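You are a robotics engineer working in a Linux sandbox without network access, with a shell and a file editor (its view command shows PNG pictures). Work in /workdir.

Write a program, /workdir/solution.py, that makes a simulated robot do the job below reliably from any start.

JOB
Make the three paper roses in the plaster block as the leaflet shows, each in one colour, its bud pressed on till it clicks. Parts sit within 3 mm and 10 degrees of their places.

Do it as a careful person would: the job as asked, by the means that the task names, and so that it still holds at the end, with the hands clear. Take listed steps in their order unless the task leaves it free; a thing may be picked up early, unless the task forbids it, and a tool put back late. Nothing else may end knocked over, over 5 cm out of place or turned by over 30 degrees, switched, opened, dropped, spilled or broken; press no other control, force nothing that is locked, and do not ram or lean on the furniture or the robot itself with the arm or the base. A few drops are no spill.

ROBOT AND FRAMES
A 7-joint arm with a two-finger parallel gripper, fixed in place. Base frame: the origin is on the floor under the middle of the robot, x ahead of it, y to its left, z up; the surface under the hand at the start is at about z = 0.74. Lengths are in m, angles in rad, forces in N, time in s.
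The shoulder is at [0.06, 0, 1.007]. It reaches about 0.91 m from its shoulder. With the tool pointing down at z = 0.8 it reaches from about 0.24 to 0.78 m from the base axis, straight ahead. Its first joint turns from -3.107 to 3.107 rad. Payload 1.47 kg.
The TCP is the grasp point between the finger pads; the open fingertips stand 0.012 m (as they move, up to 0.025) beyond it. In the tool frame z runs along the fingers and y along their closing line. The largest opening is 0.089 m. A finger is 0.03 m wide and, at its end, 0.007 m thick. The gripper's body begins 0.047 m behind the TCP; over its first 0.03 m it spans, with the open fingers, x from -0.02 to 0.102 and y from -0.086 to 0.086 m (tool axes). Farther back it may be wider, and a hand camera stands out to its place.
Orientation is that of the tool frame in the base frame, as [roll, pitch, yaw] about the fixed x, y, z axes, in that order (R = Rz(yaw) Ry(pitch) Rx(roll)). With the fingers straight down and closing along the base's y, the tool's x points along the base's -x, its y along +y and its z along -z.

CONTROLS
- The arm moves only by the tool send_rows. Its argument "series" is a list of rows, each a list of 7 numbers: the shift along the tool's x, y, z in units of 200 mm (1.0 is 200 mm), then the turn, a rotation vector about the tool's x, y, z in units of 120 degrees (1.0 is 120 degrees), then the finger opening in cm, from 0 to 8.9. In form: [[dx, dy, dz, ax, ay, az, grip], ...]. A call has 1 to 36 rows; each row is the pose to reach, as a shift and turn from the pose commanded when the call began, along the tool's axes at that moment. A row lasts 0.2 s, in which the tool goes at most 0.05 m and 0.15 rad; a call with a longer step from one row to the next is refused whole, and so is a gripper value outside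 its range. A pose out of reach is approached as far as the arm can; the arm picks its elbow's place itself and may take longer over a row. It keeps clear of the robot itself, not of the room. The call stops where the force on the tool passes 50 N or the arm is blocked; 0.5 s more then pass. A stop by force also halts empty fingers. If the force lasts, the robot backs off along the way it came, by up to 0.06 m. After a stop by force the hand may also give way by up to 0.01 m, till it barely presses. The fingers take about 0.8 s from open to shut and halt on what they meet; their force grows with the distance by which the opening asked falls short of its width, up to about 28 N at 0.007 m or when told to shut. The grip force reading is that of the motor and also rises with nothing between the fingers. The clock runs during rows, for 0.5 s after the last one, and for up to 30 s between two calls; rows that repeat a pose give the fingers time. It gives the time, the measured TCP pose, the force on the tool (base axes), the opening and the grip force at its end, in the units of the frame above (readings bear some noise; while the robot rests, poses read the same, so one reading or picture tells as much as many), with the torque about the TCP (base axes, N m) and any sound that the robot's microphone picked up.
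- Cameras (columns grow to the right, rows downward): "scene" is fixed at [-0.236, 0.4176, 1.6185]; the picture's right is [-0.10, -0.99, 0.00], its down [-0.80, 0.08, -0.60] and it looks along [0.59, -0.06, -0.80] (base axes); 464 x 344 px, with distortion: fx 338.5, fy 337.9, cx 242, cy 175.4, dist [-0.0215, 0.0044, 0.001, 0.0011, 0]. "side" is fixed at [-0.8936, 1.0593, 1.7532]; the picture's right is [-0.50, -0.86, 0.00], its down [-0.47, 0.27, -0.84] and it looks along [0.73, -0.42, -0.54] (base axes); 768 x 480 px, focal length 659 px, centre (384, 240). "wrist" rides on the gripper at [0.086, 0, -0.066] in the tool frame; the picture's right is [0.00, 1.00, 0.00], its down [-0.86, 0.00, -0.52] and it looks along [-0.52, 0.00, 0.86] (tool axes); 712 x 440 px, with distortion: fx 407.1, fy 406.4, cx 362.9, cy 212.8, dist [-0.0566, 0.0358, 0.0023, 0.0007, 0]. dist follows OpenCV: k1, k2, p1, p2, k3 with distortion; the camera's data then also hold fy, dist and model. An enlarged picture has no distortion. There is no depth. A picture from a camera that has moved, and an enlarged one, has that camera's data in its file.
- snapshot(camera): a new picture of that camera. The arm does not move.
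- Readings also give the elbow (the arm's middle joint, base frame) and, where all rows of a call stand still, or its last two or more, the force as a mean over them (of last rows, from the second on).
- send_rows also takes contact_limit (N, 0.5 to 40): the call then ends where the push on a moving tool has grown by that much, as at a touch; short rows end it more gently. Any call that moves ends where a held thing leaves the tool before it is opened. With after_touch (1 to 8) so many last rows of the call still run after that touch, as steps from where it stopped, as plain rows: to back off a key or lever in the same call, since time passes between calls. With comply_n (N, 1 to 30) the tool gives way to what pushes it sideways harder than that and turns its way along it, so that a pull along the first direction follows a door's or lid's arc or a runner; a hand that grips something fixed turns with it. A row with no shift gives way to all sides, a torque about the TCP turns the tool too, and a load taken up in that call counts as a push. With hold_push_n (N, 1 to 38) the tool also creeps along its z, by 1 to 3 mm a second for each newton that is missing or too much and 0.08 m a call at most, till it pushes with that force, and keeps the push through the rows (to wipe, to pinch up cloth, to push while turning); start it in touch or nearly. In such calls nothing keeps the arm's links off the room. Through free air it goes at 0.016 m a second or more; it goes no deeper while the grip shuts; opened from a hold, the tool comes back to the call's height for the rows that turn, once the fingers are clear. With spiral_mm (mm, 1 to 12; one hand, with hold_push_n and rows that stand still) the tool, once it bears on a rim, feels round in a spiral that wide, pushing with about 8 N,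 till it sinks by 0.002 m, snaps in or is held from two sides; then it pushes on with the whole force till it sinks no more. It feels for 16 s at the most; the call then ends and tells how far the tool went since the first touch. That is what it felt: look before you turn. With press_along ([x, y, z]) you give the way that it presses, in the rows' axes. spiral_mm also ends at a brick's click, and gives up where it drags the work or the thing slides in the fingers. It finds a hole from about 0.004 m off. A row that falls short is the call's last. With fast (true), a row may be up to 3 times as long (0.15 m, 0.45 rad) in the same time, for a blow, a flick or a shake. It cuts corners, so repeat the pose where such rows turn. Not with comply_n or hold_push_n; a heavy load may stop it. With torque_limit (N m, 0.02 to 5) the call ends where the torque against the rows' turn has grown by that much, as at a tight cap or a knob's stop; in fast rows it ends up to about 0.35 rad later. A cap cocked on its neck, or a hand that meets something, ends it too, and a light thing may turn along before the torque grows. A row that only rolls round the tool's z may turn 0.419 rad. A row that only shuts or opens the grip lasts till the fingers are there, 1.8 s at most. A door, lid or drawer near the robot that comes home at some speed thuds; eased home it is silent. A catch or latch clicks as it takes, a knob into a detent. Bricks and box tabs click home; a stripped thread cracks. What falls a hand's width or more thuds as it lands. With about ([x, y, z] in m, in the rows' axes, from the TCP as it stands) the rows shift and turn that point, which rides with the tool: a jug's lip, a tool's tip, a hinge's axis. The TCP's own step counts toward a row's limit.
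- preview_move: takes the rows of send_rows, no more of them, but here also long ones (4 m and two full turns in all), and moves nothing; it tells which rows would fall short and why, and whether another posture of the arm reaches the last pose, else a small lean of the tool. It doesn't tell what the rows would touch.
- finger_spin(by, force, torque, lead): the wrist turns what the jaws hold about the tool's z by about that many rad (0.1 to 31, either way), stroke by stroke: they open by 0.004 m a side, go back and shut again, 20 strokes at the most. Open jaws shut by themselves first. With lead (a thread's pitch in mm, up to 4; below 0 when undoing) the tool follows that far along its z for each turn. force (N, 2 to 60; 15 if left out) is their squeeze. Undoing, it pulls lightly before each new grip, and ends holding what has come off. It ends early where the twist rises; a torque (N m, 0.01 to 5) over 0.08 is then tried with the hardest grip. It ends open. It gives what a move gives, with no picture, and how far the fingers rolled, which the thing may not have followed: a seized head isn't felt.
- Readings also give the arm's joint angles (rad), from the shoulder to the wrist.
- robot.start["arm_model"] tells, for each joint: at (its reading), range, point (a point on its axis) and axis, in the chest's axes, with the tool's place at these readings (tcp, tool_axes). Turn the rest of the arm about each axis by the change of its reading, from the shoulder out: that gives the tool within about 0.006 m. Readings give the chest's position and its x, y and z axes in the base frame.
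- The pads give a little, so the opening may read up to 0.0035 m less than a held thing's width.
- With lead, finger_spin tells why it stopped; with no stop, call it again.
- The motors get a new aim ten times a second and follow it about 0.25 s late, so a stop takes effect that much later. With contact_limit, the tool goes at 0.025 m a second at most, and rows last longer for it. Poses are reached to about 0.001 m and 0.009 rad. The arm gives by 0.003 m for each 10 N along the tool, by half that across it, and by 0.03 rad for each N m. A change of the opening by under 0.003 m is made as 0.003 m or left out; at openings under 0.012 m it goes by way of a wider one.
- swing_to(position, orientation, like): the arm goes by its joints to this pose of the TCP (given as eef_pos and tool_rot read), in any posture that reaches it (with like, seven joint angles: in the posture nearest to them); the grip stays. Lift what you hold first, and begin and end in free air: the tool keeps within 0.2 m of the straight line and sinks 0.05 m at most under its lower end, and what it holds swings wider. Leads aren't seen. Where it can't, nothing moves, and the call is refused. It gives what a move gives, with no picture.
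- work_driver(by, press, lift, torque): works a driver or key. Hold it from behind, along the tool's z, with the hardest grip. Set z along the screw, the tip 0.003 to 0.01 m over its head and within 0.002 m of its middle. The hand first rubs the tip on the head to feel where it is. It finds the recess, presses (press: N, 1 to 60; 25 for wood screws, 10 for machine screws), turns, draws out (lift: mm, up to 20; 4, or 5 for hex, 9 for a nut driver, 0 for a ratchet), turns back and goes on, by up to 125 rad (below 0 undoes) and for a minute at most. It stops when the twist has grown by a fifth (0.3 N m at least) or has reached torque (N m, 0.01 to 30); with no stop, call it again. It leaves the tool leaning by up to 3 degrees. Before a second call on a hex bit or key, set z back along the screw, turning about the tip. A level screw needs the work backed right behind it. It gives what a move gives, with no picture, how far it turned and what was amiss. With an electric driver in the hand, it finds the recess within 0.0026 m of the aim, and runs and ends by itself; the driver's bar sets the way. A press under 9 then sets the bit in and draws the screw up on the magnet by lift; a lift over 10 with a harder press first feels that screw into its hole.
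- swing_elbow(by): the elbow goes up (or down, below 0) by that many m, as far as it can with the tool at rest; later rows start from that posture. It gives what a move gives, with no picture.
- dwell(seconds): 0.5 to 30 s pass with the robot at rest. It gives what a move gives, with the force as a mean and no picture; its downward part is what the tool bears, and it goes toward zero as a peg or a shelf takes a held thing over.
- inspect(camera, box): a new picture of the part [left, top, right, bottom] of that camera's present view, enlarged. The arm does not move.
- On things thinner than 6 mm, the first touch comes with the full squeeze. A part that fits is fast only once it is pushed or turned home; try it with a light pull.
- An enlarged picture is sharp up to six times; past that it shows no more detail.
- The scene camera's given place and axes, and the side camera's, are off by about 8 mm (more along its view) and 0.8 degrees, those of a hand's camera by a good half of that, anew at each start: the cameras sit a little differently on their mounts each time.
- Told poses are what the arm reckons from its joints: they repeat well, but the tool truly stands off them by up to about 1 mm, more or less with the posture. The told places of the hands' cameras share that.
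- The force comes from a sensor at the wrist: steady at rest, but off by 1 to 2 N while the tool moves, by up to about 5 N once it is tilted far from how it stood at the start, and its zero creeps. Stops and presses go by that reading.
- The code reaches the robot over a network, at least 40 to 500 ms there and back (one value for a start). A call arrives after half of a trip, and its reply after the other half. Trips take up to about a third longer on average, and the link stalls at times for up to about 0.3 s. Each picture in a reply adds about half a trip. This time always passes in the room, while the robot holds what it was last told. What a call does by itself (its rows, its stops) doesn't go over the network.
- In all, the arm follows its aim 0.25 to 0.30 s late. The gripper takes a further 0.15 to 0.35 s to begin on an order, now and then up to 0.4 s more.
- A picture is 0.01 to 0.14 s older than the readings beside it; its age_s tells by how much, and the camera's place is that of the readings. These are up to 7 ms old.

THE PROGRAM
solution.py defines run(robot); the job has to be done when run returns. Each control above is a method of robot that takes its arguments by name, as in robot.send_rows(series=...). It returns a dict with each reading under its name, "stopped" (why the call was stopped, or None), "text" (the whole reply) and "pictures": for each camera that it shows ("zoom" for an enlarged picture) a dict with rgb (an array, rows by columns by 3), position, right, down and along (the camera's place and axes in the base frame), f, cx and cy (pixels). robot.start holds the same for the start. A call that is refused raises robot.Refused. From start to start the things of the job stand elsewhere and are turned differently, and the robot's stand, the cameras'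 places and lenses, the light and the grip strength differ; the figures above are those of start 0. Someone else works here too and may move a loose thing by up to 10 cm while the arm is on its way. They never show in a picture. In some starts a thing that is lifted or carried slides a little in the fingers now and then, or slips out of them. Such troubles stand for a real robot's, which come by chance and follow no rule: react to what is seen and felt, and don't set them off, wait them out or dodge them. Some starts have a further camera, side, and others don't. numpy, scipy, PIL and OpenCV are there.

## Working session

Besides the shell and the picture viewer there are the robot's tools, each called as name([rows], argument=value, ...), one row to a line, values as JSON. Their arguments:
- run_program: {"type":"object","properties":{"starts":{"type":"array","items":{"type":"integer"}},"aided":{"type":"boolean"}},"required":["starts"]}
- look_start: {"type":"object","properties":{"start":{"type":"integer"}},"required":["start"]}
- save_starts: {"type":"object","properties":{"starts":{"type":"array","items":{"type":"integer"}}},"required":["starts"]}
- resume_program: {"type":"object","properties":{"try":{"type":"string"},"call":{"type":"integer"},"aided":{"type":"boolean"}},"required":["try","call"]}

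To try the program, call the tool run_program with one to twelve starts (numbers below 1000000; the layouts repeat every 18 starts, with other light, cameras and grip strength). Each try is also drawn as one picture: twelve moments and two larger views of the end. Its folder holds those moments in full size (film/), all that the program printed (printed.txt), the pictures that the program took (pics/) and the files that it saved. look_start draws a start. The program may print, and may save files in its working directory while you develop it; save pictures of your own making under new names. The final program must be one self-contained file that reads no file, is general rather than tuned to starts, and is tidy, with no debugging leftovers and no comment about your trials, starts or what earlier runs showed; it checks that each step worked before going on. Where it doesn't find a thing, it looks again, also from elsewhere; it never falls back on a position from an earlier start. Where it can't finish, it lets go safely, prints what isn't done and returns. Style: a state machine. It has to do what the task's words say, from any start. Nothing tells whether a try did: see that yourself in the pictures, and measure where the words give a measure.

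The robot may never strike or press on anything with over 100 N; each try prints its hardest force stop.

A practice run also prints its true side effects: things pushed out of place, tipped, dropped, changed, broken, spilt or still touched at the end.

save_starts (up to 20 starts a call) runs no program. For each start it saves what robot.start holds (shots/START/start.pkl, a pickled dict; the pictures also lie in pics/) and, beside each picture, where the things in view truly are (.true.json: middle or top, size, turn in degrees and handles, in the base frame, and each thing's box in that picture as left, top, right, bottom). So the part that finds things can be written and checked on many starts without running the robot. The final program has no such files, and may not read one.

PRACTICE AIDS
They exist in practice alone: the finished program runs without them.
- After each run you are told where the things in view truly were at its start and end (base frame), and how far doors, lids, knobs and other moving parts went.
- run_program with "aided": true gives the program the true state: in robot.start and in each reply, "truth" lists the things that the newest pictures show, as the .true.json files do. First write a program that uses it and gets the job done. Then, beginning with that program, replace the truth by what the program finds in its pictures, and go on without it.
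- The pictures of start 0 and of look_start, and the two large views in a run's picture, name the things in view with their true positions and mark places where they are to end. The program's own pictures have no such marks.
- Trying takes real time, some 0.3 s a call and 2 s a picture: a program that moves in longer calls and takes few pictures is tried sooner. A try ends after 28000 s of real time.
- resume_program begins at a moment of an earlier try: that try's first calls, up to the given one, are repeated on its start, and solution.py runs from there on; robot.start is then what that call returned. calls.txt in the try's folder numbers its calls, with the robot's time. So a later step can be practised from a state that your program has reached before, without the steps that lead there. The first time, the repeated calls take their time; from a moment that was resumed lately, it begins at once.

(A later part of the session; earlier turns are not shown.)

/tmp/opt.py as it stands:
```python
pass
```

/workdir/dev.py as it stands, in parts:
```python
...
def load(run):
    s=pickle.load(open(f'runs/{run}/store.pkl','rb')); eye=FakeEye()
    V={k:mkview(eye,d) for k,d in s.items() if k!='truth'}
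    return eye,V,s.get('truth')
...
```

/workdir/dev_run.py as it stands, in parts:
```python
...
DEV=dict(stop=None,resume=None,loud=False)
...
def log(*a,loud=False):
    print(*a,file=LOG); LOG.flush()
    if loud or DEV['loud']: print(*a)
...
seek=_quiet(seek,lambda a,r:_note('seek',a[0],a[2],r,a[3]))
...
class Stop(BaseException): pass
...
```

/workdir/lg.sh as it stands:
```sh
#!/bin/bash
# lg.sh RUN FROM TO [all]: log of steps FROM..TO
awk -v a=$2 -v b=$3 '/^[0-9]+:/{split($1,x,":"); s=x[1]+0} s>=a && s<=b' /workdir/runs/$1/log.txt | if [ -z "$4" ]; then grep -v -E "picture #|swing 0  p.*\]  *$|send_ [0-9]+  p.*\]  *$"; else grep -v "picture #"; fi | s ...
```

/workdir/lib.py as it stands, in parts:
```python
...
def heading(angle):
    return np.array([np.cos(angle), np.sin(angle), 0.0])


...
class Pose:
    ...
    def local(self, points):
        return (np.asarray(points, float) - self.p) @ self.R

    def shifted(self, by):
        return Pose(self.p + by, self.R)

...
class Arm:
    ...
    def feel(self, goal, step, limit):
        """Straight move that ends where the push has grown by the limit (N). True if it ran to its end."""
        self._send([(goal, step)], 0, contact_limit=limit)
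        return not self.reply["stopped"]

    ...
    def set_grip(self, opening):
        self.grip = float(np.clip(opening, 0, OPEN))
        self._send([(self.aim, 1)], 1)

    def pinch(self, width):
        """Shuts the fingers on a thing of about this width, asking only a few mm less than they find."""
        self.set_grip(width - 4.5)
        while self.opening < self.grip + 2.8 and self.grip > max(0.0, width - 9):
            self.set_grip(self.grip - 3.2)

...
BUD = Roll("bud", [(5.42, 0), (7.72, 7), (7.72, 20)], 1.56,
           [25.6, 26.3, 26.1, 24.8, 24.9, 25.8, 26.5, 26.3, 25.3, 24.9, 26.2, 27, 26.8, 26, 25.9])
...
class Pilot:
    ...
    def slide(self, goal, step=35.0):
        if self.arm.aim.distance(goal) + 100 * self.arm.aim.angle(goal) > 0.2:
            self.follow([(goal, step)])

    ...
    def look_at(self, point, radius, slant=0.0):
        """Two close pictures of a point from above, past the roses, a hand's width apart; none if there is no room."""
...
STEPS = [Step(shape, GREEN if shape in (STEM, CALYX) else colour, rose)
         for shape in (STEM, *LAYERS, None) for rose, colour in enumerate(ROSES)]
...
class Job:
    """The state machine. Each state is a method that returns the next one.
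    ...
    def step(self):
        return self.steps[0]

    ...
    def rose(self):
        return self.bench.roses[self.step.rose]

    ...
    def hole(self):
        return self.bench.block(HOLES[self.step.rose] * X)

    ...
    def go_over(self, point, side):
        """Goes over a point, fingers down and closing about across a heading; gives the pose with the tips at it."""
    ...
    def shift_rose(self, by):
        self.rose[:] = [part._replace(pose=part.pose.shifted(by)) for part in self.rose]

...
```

```bash
cd /workdir && ./lg.sh 046_start67 18 21 all; ./lg.sh 046_start61 18 21 all | head -120
```

```text
18:review None 0 call 805 t 1114 real 1896
 806 send_ 8 p [ 319.7 46.8 1025. ] w 0.0/21 F [-0.5 0.6 -0.6] 
 808 send_ 5 p [ 384. 136. 1025.6] w 0.0/21 F [-0.1 0.8 -0.6] 
 seek large ring #[216, 217] sup 0.87 det 0.00 n 174 [409.02 49.97 868.47] tilt 1.8 spin -9.1 moved [ 1.42 -3.92 -1.2 ] 1.9deg
18:straighten None 0 call 809 t 1118 real 1904
 810 send_ 2 p [ 384. 136.1 1025.6] w 35.9/0 F [ 0. 0.8 -0.9] 
 811 swing 0 p [ 407.8 53.4 1024.2] w 35.9/0 F [ 0.1 0.8 -0.6] q [ 0.15 -0.43 0. 2.29 0. 1.28 -0.19] want [ 0.15 -0.43 0. 2.29 -0. 1.28 -0.19] [ 407.65 53.61 1024.21]
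 812 send_ 4 p [407.6 53. 949.9] w 35.9/0 F [-0.4 0.9 -1.1] 
 813 send_ 15 {'contact_limit': 3} p [407.9 53.4 928.1] w 35.9/0 F [ 0.1 0.9 -0.9] 
 814 send_ 2 p [407.9 53.4 928.1] w 16.0/0 F [ 0. 0.8 -0.9] 
 815 send_ 2 p [407.9 53.4 928.1] w 30.0/0 F [ 0.2 0.8 -0.9] 
 816 send_ 5 p [407.4 53.2 976.1] w 30.0/0 F [ 0.1 0.8 -0.8] 
18:review None 0 call 816 t 1131 real 1924
 817 swing 0 p [392.9 91.3 993.9] w 30.0/0 F [ 0. 1.1 -1.1] q [ 0.41 -0.49 0.02 2.46 -0.28 1.14 0.68] want [ 0.43 -0.5 0. 2.46 -0.29 1.15 0.69] [392.64 91.38 994.49]
 818 swing 0 p [ 383.5 136.4 1025.7] w 30.0/0 F [-0.4 1.1 -0.6] q [ 0.66 -0.58 0.04 2.5 -0.56 1.14 1.54] want [ 0.71 -0.58 0. 2.5 -0.58 1.16 1.56] [ 383.71 136.12 1026.58]
 820 send_ 5 p [ 319.1 46.9 1026. ] w 30.0/0 F [-0.2 1.3 -0.8] 
 seek large ring #[218, 219] sup 0.85 det 0.00 n 178 [408.19 53.99 868.37] tilt 0.2 spin -9.2 moved [ 0.53 0.33 -1.29] 0.5deg
19:review None 1 call 821 t 1137 real 1932
 822 send_ 7 p [ 401.4 54.2 1024. ] w 30.0/0 F [-0.2 1.1 -0.5] 
 824 send_ 5 p [ 402.3 -55.7 1023.8] w 30.0/0 F [ 0.1 0.8 -0.7] 
 seek large ring #[220, 221] sup 0.84 det 0.00 n 180 [471.42 0.92 868.43] tilt 0.7 spin -9.6 moved [ 2.15 -1.8 0.57] 0.7deg
19:straighten None 1 call 825 t 1140 real 1938
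 826 send_ 2 p [ 402.3 -55.5 1023.9] w 35.9/0 F [ 0. 1.1 -0.7] 
 827 send_ 2 p [ 402.2 -55.5 1028.3] w 35.9/0 F [-0.2 0.9 -0.6] 
 828 swing 0 p [ 416.1 -68.9 1065.7] w 35.9/0 F [-0.3 1. -0.9] q [ 0.3 -0.69 -0.31 2.41 -0.4 1.13 1.36] want [ 0.34 -0.7 -0.34 2.41 -0.43 1.14 1.38] [ 415.68 -68.76 1066.55]
 829 swing 0 p [ 469.9 2.9 1023.7] w 35.9/0 F [-0.5 0.9 -0.7] q [ 0.03 -0.23 -0.02 2.12 -0.01 1.25 2.3 ] want [ 0.01 -0.23 0. 2.12 0. 1.25 2.3 ] [ 469.3 2.62 1024.21]
 830 send_ 4 p [469.6 2.5 947.9] w 35.9/0 F [-0.6 0.7 -0.8] 
 831 send_ 15 {'contact_limit': 3} p [469.7 2.3 927.4] w 35.9/0 F [-0.1 0.8 -0.7] 
 832 send_ 2 p [469.7 2.3 927.4] w 16.0/0 F [-0.3 0.7 -0.7] 
 833 send_ 2 p [469.7 2.3 927.4] w 30.0/0 F [-0.2 0.7 -0.6] 
 834 send_ 5 p [469.4 2.3 974.7] w 30.0/0 F [-0.1 1.2 -0.5] 
19:review None 1 call 834 t 1156 real 1961
 835 swing 0 p [ 435.5 28.9 1007.7] w 30.0/0 F [-0.3 1.2 -0.7] q [ 0.13 -0.55 -0.02 2.51 -0.09 0.92 1.3 ] want [ 0.11 -0.55 -0.01 2.51 -0.08 0.92 1.29] [ 435.62 28.84 1008.17]
 836 swing 0 p [ 401.4 54.8 1024.5] w 30.0/0 F [ 0. 0.7 -0.6] q [ 0.2 -0.89 0.01 2.78 -0.15 0.72 0.28] want [ 0.21 -0.89 -0. 2.78 -0.16 0.73 0.29] [ 400.89 54.59 1024.78]
 838 send_ 5 p [ 402.3 -55.6 1024.3] w 30.0/0 F [ 0.2 1. -0.6] 
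 seek large ring #[222, 223] sup 0.84 det 0.00 n 182 [469.31 3.55 868.72] tilt 0.3 spin -9.6 moved [-0.03 0.95 0.86] 0.3deg
20:review None 2 call 839 t 1162 real 1969
 840 send_ 4 p [ 457.3 -98.3 1025.5] w 30.0/0 F [ 0.2 0.8 -0.5] 
 842 send_ 5 p [ 468.1 11.4 1025.3] w 30.0/0 F [ 0.2 0.9 -0.5] 
 seek large ring #[224, 225] sup 0.85 det 0.00 n 179 [531.4 -51.73 868.64] tilt 1.3 spin -9.7 moved [ 0.42 -3.56 0.52] 1.3deg
20:straighten None 2 call 843 t 1166 real 1975
 844 send_ 2 p [ 468.1 11.3 1025.4] w 35.9/0 F [ 0.2 0.9 -0.4] 
 845 send_ 6 p [530.7 -47.4 948.9] w 35.9/0 F [-0.2 0.9 -0.8] 
 846 send_ 15 {'contact_limit': 3} p [530.8 -47.8 927.2] w 35.9/0 F [-0.1 0.7 -0.6] 
 847 send_ 2 p [530.8 -47.8 927.2] w 16.0/0 F [-0.2 0.7 -0.8] 
 848 send_ 2 p [530.8 -47.8 927.3] w 30.0/0 F [-0.2 0.9 -0.7] 
 849 send_ 5 p [530.8 -48.2 975. ] w 30.0/0 F [-0.4 1. -0.6] 
20:review None 2 call 849 t 1177 real 1989
 850 send_ 6 p [ 467.9 11. 1025.1] w 30.0/0 F [ 0. 0.9 -0.7] 
 852 send_ 5 p [ 457.4 -98.1 1025.1] w 30.0/0 F [-0.4 1.1 -0.6] 
 seek large ring #[226, 227] sup 0.86 det 0.00 n 183 [531.17 -47.19 868.64] tilt 0.3 spin -9.7 moved [0.21 1.21 0.52] 0.3deg
21:finish None None call 853 t 1180 real 1996
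END left 0 calls 853 pictures 228 t 1180 real 1996 cpu 82
18:review None 0 call 705 t 1041 real 1806
 706 send_ 7 p [ 306.6 308.5 1018.7] w 0.0/23 F [-1.5 0.9 -2.1] 
 708 send_ 5 p [ 212.6 365.3 1019.4] w 0.0/22 F [-1.4 0.6 -1.9] 
 seek large ring #[193, 194] sup 0.86 det 0.00 n 165 [290.04 391.07 867.43] tilt 1.3 spin 53.3 moved [-1.06 -4.17 -0.67] 1.3deg
18:straighten None 0 call 709 t 1045 real 1814
 710 send_ 2 p [ 212.8 365.2 1019.3] w 36.0/0 F [-1.6 0.7 -1.8] 
 711 send_ 2 p [ 212.5 364.9 1027.9] w 36.0/0 F [-1.4 0.9 -2.1] 
 712 swing 0 p [ 239.3 390. 1033.7] w 36.0/0 F [-1.2 0.3 -1. ] q [ 0.98 -0.38 0.14 2.31 0.09 0.94 -0.91] want [ 0.98 -0.38 0.13 2.31 0.08 0.94 -0.91] [ 239.38 389.54 1033.97]
 713 swing 0 p [ 291.1 395.6 1023.3] w 36.0/0 F [-0.8 -0.7 0.3] q [ 1.02 -0.07 0.02 1.96 0. 1.25 -1.84] want [ 1.04 -0.07 -0. 1.96 -0. 1.26 -1.85] [ 291.03 395.05 1023.77]
 714 send_ 4 p [290.8 395.4 949.1] w 36.0/0 F [-0.8 -0.2 0. ] 
 715 send_ 15 {'contact_limit': 3} p [291.2 394.7 926.9] w 36.0/0 F [-1.1 -0.7 -0.4] 
 716 send_ 2 p [291.2 394.6 926.8] w 16.1/0 F [-1. -0.7 -0.2] 
 717 send_ 2 p [291.2 394.6 926.8] w 30.1/0 F [-1.1 -0.7 -0.2] 
 718 send_ 5 p [290.8 394.6 974.4] w 30.1/0 F [-0.8 -0.7 0. ] 
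18:review None 0 call 718 t 1063 real 1835
 719 swing 0 p [ 255.5 381.5 1002.7] w 30.1/0 F [-1.2 0.4 -1.1] q [ 1.06 -0.35 0.06 2.37 -0.06 0.85 -0.81] want [ 1.1 -0.35 0.02 2.37 -0.08 0.85 -0.79] [ 255.4 381.81 1003.32]
 720 swing 0 p [ 212.2 364.7 1019.8] w 30.1/0 F [-1.5 0.9 -1.7] q [ 1.18 -0.66 0.03 2.68 -0.13 0.59 0.25] want [ 1.2 -0.66 -0. 2.68 -0.15 0.59 0.26] [ 212.18 365.17 1019.56]
 722 send_ 5 p [ 307.3 308.8 1019.8] w 30.1/0 F [-1.4 1.2 -1.9] 
 seek large ring #[195, 196] sup 0.88 det 0.00 n 176 [290.72 394.31 867.46] tilt 0.4 spin 53.3 moved [-0.35 -0.78 -0.64] 0.4deg
19:review None 1 call 723 t 1069 real 1844
 724 send_ 4 p [ 372.3 339.4 1019.5] w 30.1/0 F [-1.6 0.8 -1.8] 
 726 send_ 5 p [ 283.1 403.7 1018.4] w 30.1/0 F [-1.7 1.1 -1.9] 
 seek large ring #[197, 198] sup 0.87 det 0.00 n 172 [365.69 423.6 867.73] tilt 1.2 spin 52.9 moved [ 1.09 -3. 0.11] 1.2deg
19:straighten None 1 call 727 t 1072 real 1850
 728 send_ 2 p [ 283.3 403.6 1018.7] w 36.0/0 F [-1.7 0.8 -2. ] 
 729 send_ 2 p [ 283.5 404.2 1028. ] w 36.0/0 F [-1.7 1. -2.2] 
 730 swing 0 p [ 319.3 414.6 1030.4] w 36.0/0 F [-1.4 0.5 -1.7] q [ 1.05 -0.22 -0.01 2.21 -0.11 0.8 -0.68] want [ 1.08 -0.22 -0.04 2.21 -0.12 0.79 -0.67] [ 318.88 414.93 1030.31]
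 731 swing 0 p [ 346.5 422.6 1029.1] w 36.0/0 F [-1.2 0.3 -0.9] q [ 1.08 -0.03 -0.08 1.94 -0.06 1.05 -1.61] want [ 1. -0.03 -0.01 1.95 -0.06 1.05 -1.6 ] [ 345.75 422.26 1028.86]
 732 swing 0 p [ 364.5 426.9 1023.4] w 36.0/0 F [-0.5 -0.4 -0.1] q [ 1.01 0.16 -0.06 1.68 0.01 1.3 -2.53] want [ 0.95 0.16 -0. 1.69 -0. 1.3 -2.53] [ 364.63 426.42 1023.77]
 733 send_ 4 p [365.1 426.1 948.3] w 36.0/0 F [-0.9 -0.6 0. ] 
 734 send_ 15 {'contact_limit': 3} p [364.6 426.4 926.3] w 36.0/0 F [-0.6 -0.6 0. ] 
 735 send_ 2 p [364.9 426.5 927.1] w 16.1/0 F [-0.8 -0.4 0. ] 
 736 send_ 2 p [364.9 426.5 927.1] w 30.1/0 F [-0.8 -0.5 -0.1] 
 737 send_ 5 p [365. 426.7 974.5] w 30.1/0 F [-0.6 -0.6 -0.2] 
19:review None 1 call 737 t 1092 real 1871
 738 swing 0 p [343.9 423.3 993.4] w 30.1/0 F [-1.2 0. -0.5] q [ 1.02 -0.01 -0.02 2.03 -0.04 0.95 -1.61] want [ 1.01 -0.01 -0.02 2.03 -0.04 0.94 -1.61] [343.91 422.99 993.03]
 739 swing 0 p [ 316. 415.8 1008.1] w 30.1/0 F [-1.6 0.3 -1.6] q [ 0.97 -0.21 0.06 2.26 -0.07 0.73 -0.7 ] want [ 1.05 -0.2 -0.01 2.26 -0.09 0.73 -0.69] [ 316.39 415.37 1008.09]
 740 swing 0 p [ 283.4 404. 1019.2] w 30.1/0 F [-1.8 0.9 -1.9] q [ 1.05 -0.4 0.03 2.5 -0.13 0.5 0.23] want [ 1.08 -0.4 -0. 2.5 -0.14 0.51 0.23] [ 283.38 403.84 1019.08]
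 742 send_ 5 p [ 372.9 339.5 1019. ] w 30.1/0 F [-1.9 0.7 -1.9] 
 seek large ring #[199, 200] sup 0.86 det 0.00 n 178 [364.86 425.99 867.78] tilt 0.4 spin 52.8 moved [ 0.2 -0.49 0.15] 0.5deg
20:review None 2 call 743 t 1099 real 1881
 744 send_ 4 p [ 440.6 370.3 1018.3] w 30.1/0 F [-1.2 0.8 -1.7] 
 746 send_ 5 p [ 355.6 440.8 1018.3] w 30.1/0 F [-1.7 0.8 -1.6] 
 seek large ring #[201, 202] sup 0.88 det 0.00 n 179 [439.82 456.69 867.54] tilt 0.8 spin 52.9 moved [ 1.66 -1.22 1.07] 0.8deg
20:straighten None 2 call 747 t 1103 real 1888
 748 send_ 2 p [ 355.6 440.9 1018.2] w 36.0/0 F [-1.7 0.9 -1.5] 
 749 send_ 6 p [438.3 457.7 946.9] w 36.0/0 F [-0.7 -0.6 0.2] 
 750 send_ 15 {'contact_limit': 3} p [437.5 458. 926. ] w 36.0/0 F [-0.9 -1. 0. ] 
 751 send_ 2 p [437.6 458.1 926. ] w 16.1/0 F [-0.8 -1.1 -0.1] 
 752 send_ 2 p [437.6 458.1 926. ] w 30.1/0 F [-0.8 -1.1 -0.1] 
 753 send_ 5 p [438.5 457.9 973.2] w 30.1/0 F [-0.8 -0.6 0.1] 
20:review None 2 call 753 t 1115 real 1905
 754 send_ 6 p [ 355.2 440.4 1018.1] w 30.1/0 F [-1.3 0.9 -2. ] 
 756 send_ 5 p [ 440.1 370.1 1018.5] w 30.1/0 F [-1.8 0.8 -1.8] 
 seek large ring #[203, 204] sup 0.89 det 0.00 n 184 [437.88 459.21 867.47] tilt 0.2 spin 53.0 moved [-0.37 1.45 1. ] 0.3deg
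20:straighten None 2 call 757 t 1119 real 1911
 758 send_ 2 p [ 440.3 370.1 1018.4] w 36.0/0 F [-1.7 0.9 -1.8] 
 759 send_ 8 p [439.2 456.7 946.8] w 36.0/0 F [-0.8 -1.2 0.2] 
 760 send_ 15 {'contact_limit': 3} p [439.1 457.1 925.6] w 36.0/0 F [-0.9 -1. -0.3] 
 761 send_ 2 p [439.2 457. 925.7] w 16.1/0 F [-0.9 -0.7 0.1] 
 762 send_ 2 p [439.2 457.1 925.7] w 30.1/0 F [-0.9 -0.8 0.2] 
 763 send_ 5 p [439.3 457.1 973.4] w 30.1/0 F [-0.8 -0.9 -0.1] 
20:review None 2 call 763 t 1132 real 1929
 764 send_ 8 p [ 355.2 440.7 1017.8] w 30.1/0 F [-1.7 0.8 -1.8] 
 766 send_ 5 p [ 440. 370. 1018.7] w 30.1/0 F [-1.8 0.7 -1.8] 
 seek large ring #[205, 206] sup 0.88 det 0.00 n 178 [438.76 456.02 867.51] tilt 0.9 spin 53.2 moved [ 0.57 -1.9 1.04] 0.9deg
20:straighten None 2 call 767 t 1136 real 1936
 768 send_ 2 p [ 439.6 370.4 1018.9] w 36.0/0 F [-1.9 0.7 -1.7] 
 769 send_ 2 p [ 439.6 369.9 1028.2] w 36.0/0 F [-1.6 0.7 -1.8] 
 770 swing 0 p [ 450.5 423.8 1033.4] w 36.0/0 F [-1. -0.1 -0.4] q [ 0.98 0.12 -0.15 1.79 -0.01 0.95 -1.33] want [ 1. 0.12 -0.18 1.79 -0. 0.95 -1.33] [ 450.32 424.08 1033.92]
 771 swing 0 p [ 438.8 459. 1024.1] w 36.0/0 F [-1.2 -1.2 -0.4] q [ 0.85 0.42 0.04 1.32 -0.01 1.4 -2.54] want [ 0.88 0.42 -0. 1.32 -0. 1.4 -2.55] [ 438.58 458.93 1023.77]
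 772 send_ 4 p [438.6 459. 946.5] w 36.0/0 F [-0.9 -1. 0. ] 
 773 send_ 15 {'contact_limit': 3} p [438.8 459.1 925.4] w 36.0/0 F [-0.9 -0.9 0. ] 
 774 send_ 2 p [438.8 459.1 925.4] w 16.1/0 F [-0.8 -0.8 0. ] 
 775 send_ 2 p [438.8 459.1 925.4] w 30.1/0 F [-0.9 -0.8 0. ] 
 776 send_ 5 p [438.4 459.1 973.3] w 30.1/0 F [-0.9 -0.8 -0.2] 
20:review None 2 call 776 t 1153 real 1959
 777 swing 0 p [419. 460.7 991.1] w 30.1/0 F [-1.3 0.2 -0.4] q [ 0.86 0.23 0.07 1.73 -0.06 1. -1.62] want [ 0.88 0.23 0.04 1.73 -0.06 1. -1.62] [418.77 460.57 991.06]
 778 swing 0 p [ 391.2 454.2 1006.4] w 30.1/0 F [-1.2 0.2 -1.4] q [ 0.92 0.04 0.04 2. -0.09 0.74 -0.71] want [ 0.93 0.04 0.03 2. -0.09 0.74 -0.71] [ 391.18 454.28 1006.42]
 779 swing 0 p [ 355.4 441. 1017.9] w 30.1/0 F [-1.6 0.4 -1.6] q [ 0.9 -0.15 0.09 2.28 -0.09 0.48 0.18] want [ 0.99 -0.15 0. 2.28 -0.12 0.48 0.21] [ 355.59 440.96 1017.93]
 781 send_ 5 p [ 440. 369.8 1017.8] w 30.1/0 F [-1.7 0.6 -1.4] 
 seek large ring #[207, 208] sup 0.89 det 0.00 n 183 [437.49 459.63 867.5 ] tilt 0.6 spin 53.3 moved [-0.79 1.9 1.03] 0.6deg
20:straighten None 2 call 782 t 1161 real 1970
 783 send_ 2 p [ 439.7 369.9 1017.8] w 36.0/0 F [-1.7 0.6 -1.5] 
 784 send_ 7 p [439.1 457.3 946.8] w 36.0/0 F [-0.7 -1.2 -0.2] 
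 785 send_ 15 {'contact_limit': 3} p [439.3 457.1 925.5] w 36.0/0 F [-0.7 -1. -0.2] 
 786 send_ 2 p [439.3 457.1 925.6] w 16.1/0 F [-0.8 -0.9 -0.3] 
 787 send_ 2 p [439.3 457.1 925.6] w 30.1/0 F [-0.8 -0.9 -0.3] 
 788 send_ 5 p [439.1 457. 973.3] w 30.1/0 F [-1. -1.1 -0.2] 
20:review None 2 call 788 t 1173 real 1985
 789 send_ 7 p [ 355.3 441.2 1017.7] w 30.1/0 F [-1.6 0.5 -2.1] 
 791 send_ 5 p [ 440.3 370.2 1018.7] w 30.1/0 F [-1.6 0.6 -1.9] 
 seek large ring #[209, 210] sup 0.88 det 0.00 n 177 [439.15 455.6 867.37] tilt 0.8 spin 53.3 moved [ 0.93 -2.31 0.89] 0.8deg
20:straighten None 2 call 792 t 1177 real 1991
 793 send_ 2 p [ 440. 370.4 1018.5] w 36.0/0 F [-1.6 0.6 -1.9] 
 794 send_ 2 p [ 439.7 370.5 1028.6] w 36.0/0 F [-1.8 0.5 -2. ] 
 795 swing 0 p [ 448.7 426.2 1031.4] w 36.0/0 F [-1.2 -0.3 -1. ] q [ 0.99 0.13 -0.17 1.79 0.04 0.95 -1.4 ] want [ 0.93 0.13 -0.1 1.79 0.03 0.96 -1.39] [ 447.92 426.44 1031.05]
 796 swing 0 p [ 437.9 459.1 1023.7] w 36.0/0 F [-0.6 -1.3 0.1] q [ 0.85 0.42 0.04 1.32 -0.02 1.4 -2.61] want [ 0.88 0.42 -0. 1.32 -0. 1.4 -2.62] [ 438.2 459.23 1023.77]
 797 send_ 4 p [438.4 459.4 947.6] w 36.0/0 F [-0.9 -1.1 -0.4] 
 798 send_ 15 {'contact_limit': 3} p [438.6 459.4 925.1] w 36.0/0 F [-0.9 -1.1 0.1] 
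 799 send_ 2 p [438.6 459.3 925.9] w 16.1/0 F [-0.8 -1.1 -0.2] 
 800 send_ 2 p [438.6 459.3 925.9] w 30.1/0 F [-0.8 -1.2 -0.1] 
 801 send_ 5 p [438.7 459.2 973.3] w 30.1/0 F [-0.8 -1. -0.1] 
20:review None 2 call 801 t 1195 real 2012
 802 swing 0 p [417.9 461.3 991.6] w 30.1/0 F [-1.4 -0.7 -0.3] q [ 0.86 0.23 0.07 1.73 -0.07 1. -1.66] want [ 0.88 0.23 0.05 1.73 -0.07 1. -1.66] [418.49 460.92 991.37]
 803 swing 0 p [ 390.5 455.2 1006.6] w 30.1/0 F [-1.6 -0.1 -1.2] q [ 0.92 0.04 0.04 2. -0.09 0.74 -0.73] want [ 0.93 0.04 0.04 2. -0.1 0.74 -0.73] [ 390.13 455.02 1006.57]
 804 swing 0 p [ 355.4 440.5 1018.2] w 30.1/0 F [-1.7 0.1 -2.1] q [ 0.89 -0.15 0.1 2.28 -0.09 0.48 0.18] want [ 0.99 -0.15 0. 2.28 -0.12 0.48 0.21] [ 355.59 440.96 1017.93]
 806 send_ 5 p [ 440.3 370.2 1018.4] w 30.1/0 F [-1.7 0.2 -1.9] 
 seek large ring #[211, 212] sup 0.87 det 0.00 n 182 [437.2 459.44 867.43] tilt 0.6 spin 53.3 moved [-1.09 1.72 0.95] 0.7deg
20:straighten None 2 call 807 t 1202 real 2024
 808 send_ 2 p [ 440. 370.3 1018.3] w 36.0/0 F [-1.8 0.2 -1.9] 
 809 send_ 7 p [438.9 457.8 947. ] w 36.0/0 F [-0.7 -1.2 -0.2] 
 810 send_ 15 {'contact_limit': 3} p [438.9 457.5 925.4] w 36.0/0 F [-0.6 -1.3 0. ] 
 811 send_ 2 p [438.8 457.5 925.4] w 16.1/0 F [-0.7 -1.2 0.1] 
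 812 send_ 2 p [438.8 457.5 925.4] w 30.1/0 F [-0.6 -1.2 0.1] 
 813 send_ 5 p [438.7 457.4 973.2] w 30.1/0 F [-1. -1.4 -0.3] 
20:review None 2 call 813 t 1215 real 2044
 814 send_ 7 p [ 355.6 440.6 1017.8] w 30.1/0 F [-1.7 0.3 -2. ] 
 816 send_ 5 p [ 440.1 370.1 1017.7] w 30.1/0 F [-1.8 0.4 -1.8] 
 seek large ring #[213, 214] sup 0.89 det 0.00 n 179 [440.3 456.35 867.3 ] tilt 0.7 spin 53.4 moved [ 2.16 -1.52 0.83] 0.8deg
```

```bash
cd /workdir && cat mk.sh build.sh; ls runs/046_start61; ls shots/0 shots/0/pics 2>/dev/null; python3 - <<'E'
import json,glob
f=sorted(glob.glob('/workdir/shots/*/pics/*scene*.true.json')+glob.glob('/workdir/shots/*/*scene*.true.json'))[0]
print(f); d=json.load(open(f)); print(json.dumps(d)[:1500])
E
```

```text
#!/bin/bash
# mk.sh "python statements" : dev build with options
cd /workdir; echo "$1" > /tmp/opt.py; ./build.sh dev_run.py /tmp/opt.py; python3 -c "import ast;ast.parse(open('solution.py').read())"
#!/bin/bash
# build.sh [extra files] -> solution.py ; lib.py is always the plain concatenation
cd /workdir; python3 - "$@" <<'PY'
import glob,sys
parts=[open(f).read().strip('\n') for f in sorted(glob.glob('src/*.py'))]
text='\n\n\n'.join(parts)+'\n'
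open('lib.py','w').write(text)
if sys.argv[1:]!=['lib']:
    open('solution.py','w').write(text+''.join('\n\n'+open(f).read() for f in sys.argv[1:]))
PY
calls.txt
ck.pkl
film
film.png
log.txt
pics
printed.txt
solution.py
store.pkl
shots/0:
pics
start.pkl

shots/0/pics:
000_scene.json
000_scene.png
000_scene.true.json
000_side.json
000_side.png
000_side.true.json
000_wrist.json
000_wrist.png
000_wrist.true.json
/workdir/shots/0/pics/000_scene.true.json
{"time_s": 0.0, "things": [{"name": "plaster block", "centre": [0.428, 0.411, 0.765], "size": [0.236, 0.058, 0.05], "yaw": 25.0, "tilt": 0, "foot_top_z": [0.74, 0.79], "box": [190, 140, 242, 207]}, {"name": "rose stem", "centre": [0.165, 0.719, 0.815], "size": [0.06, 0.017, 0.139], "yaw": -40.0, "tilt": 0, "foot_top_z": [0.746, 0.885], "box": [91, 238, 110, 260]}, {"name": "green calyx", "centre": [0.173, 0.588, 0.763], "size": [0.053, 0.047, 0.01], "yaw": -40.0, "tilt": 0, "foot_top_z": [0.758, 0.768], "box": [146, 244, 165, 259]}, {"name": "red large petal ring", "centre": [0.277, 0.501, 0.755], "size": [0.056, 0.054, 0.018], "yaw": -171.0, "tilt": 0, "foot_top_z": [0.746, 0.764], "box": [178, 207, 198, 224]}, {"name": "red medium petal ring", "centre": [0.487, 0.148, 0.756], "size": [0.043, 0.042, 0.02], "yaw": -3.0, "tilt": 0, "foot_top_z": [0.746, 0.766], "box": [287, 146, 299, 157]}, {"name": "red small petal ring", "centre": [0.086, 0.485, 0.756], "size": [0.029, 0.028, 0.02], "yaw": -73.0, "tilt": 0, "foot_top_z": [0.746, 0.766], "box": [189, 273, 201, 285]}, {"name": "rose stem", "centre": [0.303, 0.603, 0.815], "size": [0.06, 0.017, 0.139], "yaw": -40.0, "tilt": 0, "foot_top_z": [0.746, 0.885], "box": [141, 187, 157, 210]}, {"name": "green calyx", "centre": [0.181, 0.458, 0.763], "size": [0.053, 0.047, 0.01], "yaw":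 -40.0, "tilt": 0, "foot_top_z": [0.758, 0.768], "box": [195, 236, 214, 251]}, {"name": "cream large petal ring", "centre": [0.234, 0.661, 0.767], "size"
```

```bash
cd /workdir && cat > /tmp/opt2.py <<'E'
DEV['resume']=('046_start61',18)
def heads(j,tag):
    r=j.arm.robot.snapshot(camera='scene')
    T={t['name']:t for t in r.get('truth',[])}
    out=[]
    for k,c in enumerate(('red','cream','pink')):
        t=T.get(c+' small petal ring') or T.get(c+' large petal ring')
        if t: out.append(f"{c} {j.bench.block.local(np.array(t['centre'])*1000)[:2]-[80*(k-1),0]} t{t['tilt']}")
    log(f'HEADS {tag} t {j.arm.robot.clock:.0f}',*out,loud=True)
for _n in ('review','straighten'):
    def mk(n):
        f=getattr(Job,n)
        def g(j):
            r=f(j); heads(j,f'after {n} {j.step.rose}'); return r
        setattr(Job,n,g)
    mk(_n)
def finish(j):
    for i in range(8):
        j.arm.robot.dwell(seconds=30); heads(j,'dwell')
Job.finish=finish
E
./build.sh dev_run.py /tmp/opt2.py
```

```text
(no output)
```

resume_program(try="046_start61", call=705, aided=true)

```text
start 61: the program ran to its end; ended at 1456 s after 135 calls; force stops 0; side effects: none; picture: runs/047_start61/film.png
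truly, at the start (base frame, m): plaster block middle [0.365, 0.428, 0.765], turned -157.0 degrees; rose stem middle [0.143, 0.729, 0.815], turned -44.0 degrees; green calyx middle [0.142, 0.598, 0.763], turned -44.0 degrees; red large petal ring middle [0.218, 0.516, 0.758], turned 133.0 degrees; red medium petal ring middle [0.579, 0.166, 0.757], turned -61.0 degrees; red small petal ring middle [0.13, 0.39, 0.752], turned -80.0 degrees; rose stem middle [0.273, 0.604, 0.815], turned -44.0 degrees; green calyx middle [0.141, 0.467, 0.763], turned -44.0 degrees; cream large petal ring middle [0.208, 0.666, 0.767], turned -44.0 degrees; cream medium petal ring middle [0.448, 0.127, 0.756], turned 171.0 degrees; cream small petal ring middle [0.587, 0.369, 0.756], turned 143.0 degrees; rose stem middle [0.595, 0.304, 0.815], turned -41.0 degrees; green calyx middle [0.731, 0.186, 0.763], turned -41.0 degrees; pink large petal ring middle [0.532, 0.232, 0.767], turned -41.0 degrees; pink medium petal ring middle [0.153, 0.807, 0.753], turned 141.0 degrees; pink small petal ring middle [0.646, 0.079, 0.756], turned -33.0 degrees
truly, at the end (base frame, m): plaster block middle [0.365, 0.428, 0.765], turned -157.0 degrees; rose stem middle [0.365, 0.428, 0.824], turned 23.0 degrees; green calyx middle [0.29, 0.397, 0.868], turned 84.0 degrees; red large petal ring middle [0.291, 0.397, 0.877], turned -127.0 degrees; red medium petal ring middle [0.291, 0.397, 0.883], turned -96.0 degrees; red small petal ring middle [0.29, 0.397, 0.888], turned -66.0 degrees; rose stem middle [0.438, 0.459, 0.824], turned 23.0 degrees; green calyx middle [0.438, 0.46, 0.868], turned -37.0 degrees; cream large petal ring middle [0.365, 0.428, 0.877], turned -7.0 degrees; cream medium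 petal ring middle [0.365, 0.429, 0.883], turned -98.0 degrees; cream small petal ring middle [0.365, 0.429, 0.888], turned 172.0 degrees; rose stem middle [0.291, 0.397, 0.824], turned 25.0 degrees; green calyx middle [0.364, 0.429, 0.868], turned 83.0 degrees; pink large petal ring middle [0.438, 0.46, 0.877], turned 53.0 degrees; pink medium petal ring middle [0.437, 0.46, 0.883], turned -96.0 degrees; pink small petal ring middle [0.437, 0.46, 0.888], turned -6.0 degrees
HEADS after review 0 t 1045 red [-2.15 -2.4 ] t2 cream [ 1.23 -3.16] t2 pink [ 1.85 -2.74] t1
HEADS after straighten 0 t 1063 red [0.34 0.89] t1 cream [ 1.23 -3.16] t2 pink [ 1.85 -2.74] t1
HEADS after review 0 t 1069 red [0.34 0.89] t1 cream [ 1.23 -3.16] t2 pink [ 1.85 -2.74] t1
HEADS after review 1 t 1073 red [0.34 0.89] t1 cream [ 1.23 -3.16] t2 pink [ 1.85 -2.74] t1
HEADS after straighten 1 t 1093 red [0.34 0.89] t1 cream [0.57 0.39] t1 pink [ 1.85 -2.74] t1
HEADS after review 1 t 1101 red [0.34 0.89] t1 cream [0.57 0.39] t1 pink [ 1.85 -2.74] t1
HEADS after review 2 t 1105 red [0.34 0.89] t1 cream [0.57 0.39] t1 pink [ 1.85 -2.74] t1
HEADS after straighten 2 t 1117 red [0.73 1.81] t0 cream [0.96 1.31] t0 pink [0.66 2.12] t0
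HEADS after review 2 t 1121 red [0.73 1.81] t0 cream [0.96 1.31] t0 pink [0.66 2.12] t0
HEADS after straighten 2 t 1134 red [-0.19  2.2 ] t0 cream [0.96 1.31] t0 pink [ 0.02 -1.95] t1
HEADS after review 2 t 1139 red [-0.19  2.2 ] t0 cream [0.96 1.31] t0 pink [ 0.02 -1.95] t1
HEADS after straighten 2 t 1157 red [-0.19  2.2 ] t0 cream [0.96 1.31] t0 pink [0.66 2.12] t0
HEADS after review 2 t 1165 red [-0.19  2.2 ] t0 cream [0.96 1.31] t0 pink [0.66 2.12] t0
HEADS after straighten 2 t 1177 red [-0.19  2.2 ] t0 cream [0.96 1.31] t0 pink [ 0.02 -1.95] t1
HEADS after review 2 t 1182 red [-0.19  2.2 ] t0 cream [0.96 1.31] t0 pink [ 0.02 -1.95] t1
HEADS after straighten 2 t 1200 red [-0.19  2.2 ] t0 cream [1.35 2.23] t0 pink [-0.26  2.51] t0
HEADS after review 2 t 1208 red [-0.19  2.2 ] t0 cream [1.35 2.23] t0 pink [-0.26  2.51] t0
HEADS dwell t 1239 red [-0.19  2.2 ] t0 cream [1.35 2.23] t0 pink [-0.26  2.51] t0
HEADS dwell t 1270 red [-0.19  2.2 ] t0 cream [1.35 2.23] t0 pink [-0.26  2.51] t0
HEADS dwell t 1301 red [-0.19  2.2 ] t0 cream [1.35 2.23] t0 pink [-0.26  2.51] t0
HEADS dwell t 1332 red [-0.19  2.2 ] t0 cream [1.35 2.23] t0 pink [-0.26  2.51] t0
HEADS dwell t 1362 red [-0.19  2.2 ] t0 cream [1.35 2.23] t0 pink [-0.26  2.51] t0
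HEADS dwell t 1393 red [-0.19  2.2 ] t0 cream [1.35 2.23] t0 pink [-0.26  2.51] t0
HEADS dwell t 1424 red [-0.19  2.2 ] t0 cream [1.35 2.23] t0 pink [-0.26  2.51] t0
HEADS dwell t 1455 red [-0.19  2.2 ] t0 cream [1.35 2.23] t0 pink [-0.26  2.51] t0
END left 0 calls 840 pictures 20 t 1455 real 423 cpu 4
```

```bash
cd /workdir; grep -n "WIDTHS\|RELEASE" src/*.py | head; cat > /tmp/opt2.py <<'E'
DEV['resume']=('046_start61',18)
rng=np.random.default_rng(1)
def measure(j):
    shape, colour, pose = j.rose[2]
    views = j.pilot.look_at(pose(shape.middle), 42)
    found = seek(shape, colour, views, pose, [3, 3, 1, 0.02, 0.02, 0.05], j.rose[3:])
    off=1.25 * (found.pose(shape.height * Z) - j.hole()) * [1, 1, 0]
    j.shift_rose(off - (j.rose[-1].pose.p - j.hole()) * [1, 1, 0])
    return off
def nudge(j,goal,mode):
    arm,bud=j.arm,j.rose[-1].pose
    by=(j.hole()+goal-bud.p)*[1,1,0]
    arm.set_grip(36)
    top=j.go_over(bud(BUD.height*Z)+by,np.arctan2(by[0],-by[1]))
    arm.feel(top.shifted(-7.5*Z),1.5,3)
    if mode=='pinch': arm.pinch(15)
    else: arm.set_grip(16.5)
    w,f=arm.opening,arm.reply['grasp_force']; err=(arm.pose.p-top.p)[:2]; F=arm.force
    arm.set_grip(30)
    j.pilot.slide(top.shifted(40*Z),12)
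    j.shift_rose(by)
    return f'w {w:.1f}/{f:.0f} F {F} toolerr {err@top.R[:2,1]:.1f}',top.R[:,1]*np.sign(top.R[:,1]@by),err
def review(j):
    for it in range(5):
        for k in range(3):
            j.steps=[STEPS[18+k]]
            a=measure(j)
            if np.linalg.norm(a)<2:
                nudge(j,3.3*heading(rng.uniform(0,7)),'near'); a2=measure(j)
            else: a2=a
            s,d,err=nudge(j,0*Z,'pinch'); b=measure(j)
            log(f'X {it} {k} found {a[:2]} leaned {a2[:2]} -> {b[:2]} along {b@d:.1f} across {b@np.cross(Z,d):.1f}',s,loud=True)
    raise Stop()
Job.review=review
E
./build.sh dev_run.py /tmp/opt2.py
```

```text
src/h_grasp.py:5:RELEASE = 8.0
src/h_grasp.py:7:WIDTHS = {CALYX: 52.7, LARGE: 52.5, MEDIUM: 40.7, SMALL: 28.0}
src/h_grasp.py:29:    width = WIDTHS[shape]
src/h_grasp.py:86:            lines.append(((shape.height - 1) * Z, hand_axes(side * DEG), 2 * shape.span, WIDTHS[shape],
src/h_grasp.py:94:GRASPS = {STEM: list(stem_grasps()), BUD: list(bud_grasps()), **{shape: list(bowl_grasps(shape)) for shape in WIDTHS}}
src/h_grasp.py:164:            lack = 2 - min(pilot.bench.clearance(obstacles, tool, opening) for opening in (width, width + RELEASE))
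src/i_job.py:329:        arm.set_grip(max(arm.opening, WIDTHS.get(shape, 0)) + RELEASE + 2)
src/i_job.py:512:            self.arm.set_grip(self.arm.opening + RELEASE + 2)
```

resume_program(try="046_start61", call=705)

```text
start 61: the program ran to its end; ended at 1571 s after 342 calls; force stops 0; side effects: none; picture: runs/048_start61/film.png
truly, at the start (base frame, m): plaster block middle [0.365, 0.428, 0.765], turned -157.0 degrees; rose stem middle [0.143, 0.729, 0.815], turned -44.0 degrees; green calyx middle [0.142, 0.598, 0.763], turned -44.0 degrees; red large petal ring middle [0.218, 0.516, 0.758], turned 133.0 degrees; red medium petal ring middle [0.579, 0.166, 0.757], turned -61.0 degrees; red small petal ring middle [0.13, 0.39, 0.752], turned -80.0 degrees; rose stem middle [0.273, 0.604, 0.815], turned -44.0 degrees; green calyx middle [0.141, 0.467, 0.763], turned -44.0 degrees; cream large petal ring middle [0.208, 0.666, 0.767], turned -44.0 degrees; cream medium petal ring middle [0.448, 0.127, 0.756], turned 171.0 degrees; cream small petal ring middle [0.587, 0.369, 0.756], turned 143.0 degrees; rose stem middle [0.595, 0.304, 0.815], turned -41.0 degrees; green calyx middle [0.731, 0.186, 0.763], turned -41.0 degrees; pink large petal ring middle [0.532, 0.232, 0.767], turned -41.0 degrees; pink medium petal ring middle [0.153, 0.807, 0.753], turned 141.0 degrees; pink small petal ring middle [0.646, 0.079, 0.756], turned -33.0 degrees
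truly, at the end (base frame, m): plaster block middle [0.365, 0.428, 0.765], turned -157.0 degrees; rose stem middle [0.364, 0.428, 0.824], turned 24.0 degrees; green calyx middle [0.29, 0.397, 0.868], turned 83.0 degrees; red large petal ring middle [0.29, 0.397, 0.877], turned -127.0 degrees; red medium petal ring middle [0.29, 0.397, 0.883], turned -96.0 degrees; red small petal ring middle [0.29, 0.397, 0.888], turned -66.0 degrees; rose stem middle [0.437, 0.459, 0.825], turned 23.0 degrees; green calyx middle [0.436, 0.46, 0.868], turned -37.0 degrees; cream large petal ring middle [0.364, 0.428, 0.877], turned -7.0 degrees; cream medium petal ring middle [0.364, 0.428, 0.883], turned -97.0 degrees; cream small petal ring middle [0.364, 0.428, 0.888], turned 171.0 degrees; rose stem middle [0.291, 0.397, 0.824], turned 24.0 degrees; green calyx middle [0.363, 0.428, 0.868], turned 83.0 degrees; pink large petal ring middle [0.436, 0.46, 0.877], turned 53.0 degrees; pink medium petal ring middle [0.435, 0.46, 0.883], turned -96.0 degrees; pink small petal ring middle [0.435, 0.46, 0.888], turned -4.0 degrees
X 0 0 found [-1.52 -5.42] leaned [-1.52 -5.42] -> [-0.34  0.91] along 0.8 across 0.6 w 15.7/17 F [-0.8 -0.7  0. ] toolerr -0.3
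X 0 1 found [ 1.56 -4.22] leaned [ 1.56 -4.22] -> [ 0.07 -0.55] along -0.5 across 0.1 w 15.7/16 F [-0.6 -0.5  0.1] toolerr 0.2
X 0 2 found [ 2.27 -1.52] leaned [ 2.27 -1.52] -> [-0.68  1.31] along 1.3 across -0.7 w 15.0/17 F [-0.7 -0.7  0.1] toolerr 0.0
X 1 0 found [-0.49  1.29] leaned [-3.01 -1.92] -> [ 2.58 -2.67] along 0.7 across -3.6 w 15.0/17 F [-0.8 -0.9  0.4] toolerr 0.1
X 1 1 found [ 1.37 -3.8 ] leaned [ 1.37 -3.8 ] -> [-0.2  0.1] along 0.2 across 0.2 w 15.7/16 F [-0.9 -1.5  0. ] toolerr -0.0
X 1 2 found [-0.98  1.89] leaned [-0.98  1.89] -> [-0.36 -0.15] along -0.0 across -0.4 w 15.0/19 F [-0.7 -1.   0.3] toolerr -0.3
X 2 0 found [ 2.59 -2.51] leaned [ 2.59 -2.51] -> [ 1.72 -0.12] along -1.3 across -1.1 w 15.7/16 F [-0.6 -1.1  0. ] toolerr -0.6
X 2 1 found [-0.36  0.81] leaned [2.09 0.75] -> [-0.48  0.26] along 0.4 across -0.4 w 15.7/16 F [-0.5 -1.1  0.3] toolerr -0.5
X 2 2 found [-0.65  0.49] leaned [2.06 2.48] -> [-0.61 -0.21] along 0.6 across -0.3 w 15.7/18 F [-0.8 -1.5 -0.1] toolerr -0.2
X 3 0 found [ 1.39 -0.02] leaned [2.49 0.35] -> [-1.62  0.85] along 1.5 across -1.1 w 15.7/17 F [-0.7 -1.3  0.1] toolerr -0.0
X 3 1 found [-1.25  0.42] leaned [-0.86 -3.38] -> [-0.93 -0.06] along -0.3 across 0.9 w 15.7/18 F [-0.8 -1.  -0.4] toolerr 0.1
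X 3 2 found [-0.98 -0.17] leaned [-3.25  0.83] -> [ 2.21 -1.64] along 2.6 across -1.0 w 15.7/16 F [-0.8 -0.9 -0.1] toolerr -0.0
X 4 0 found [-1.83  0.86] leaned [-1.83  0.86] -> [-2.1   0.73] along -2.2 across -0.2 w 15.0/19 F [-0.5 -0.7 -0.3] toolerr 0.2
X 4 1 found [-0.58 -0.28] leaned [ 3.06 -1.65] -> [-3.    0.03] along 2.7 across 1.4 w 15.7/16 F [-0.8 -1.2 -0.2] toolerr -0.3
X 4 2 found [ 2.43 -1.57] leaned [ 2.43 -1.57] -> [-3.83  1.36] along 4.0 across 0.9 w 15.0/17 F [-1.  -1.4 -0.2] toolerr 0.0
END left 1 calls 1047 pictures 74 t 1571 real 779 cpu 12
```

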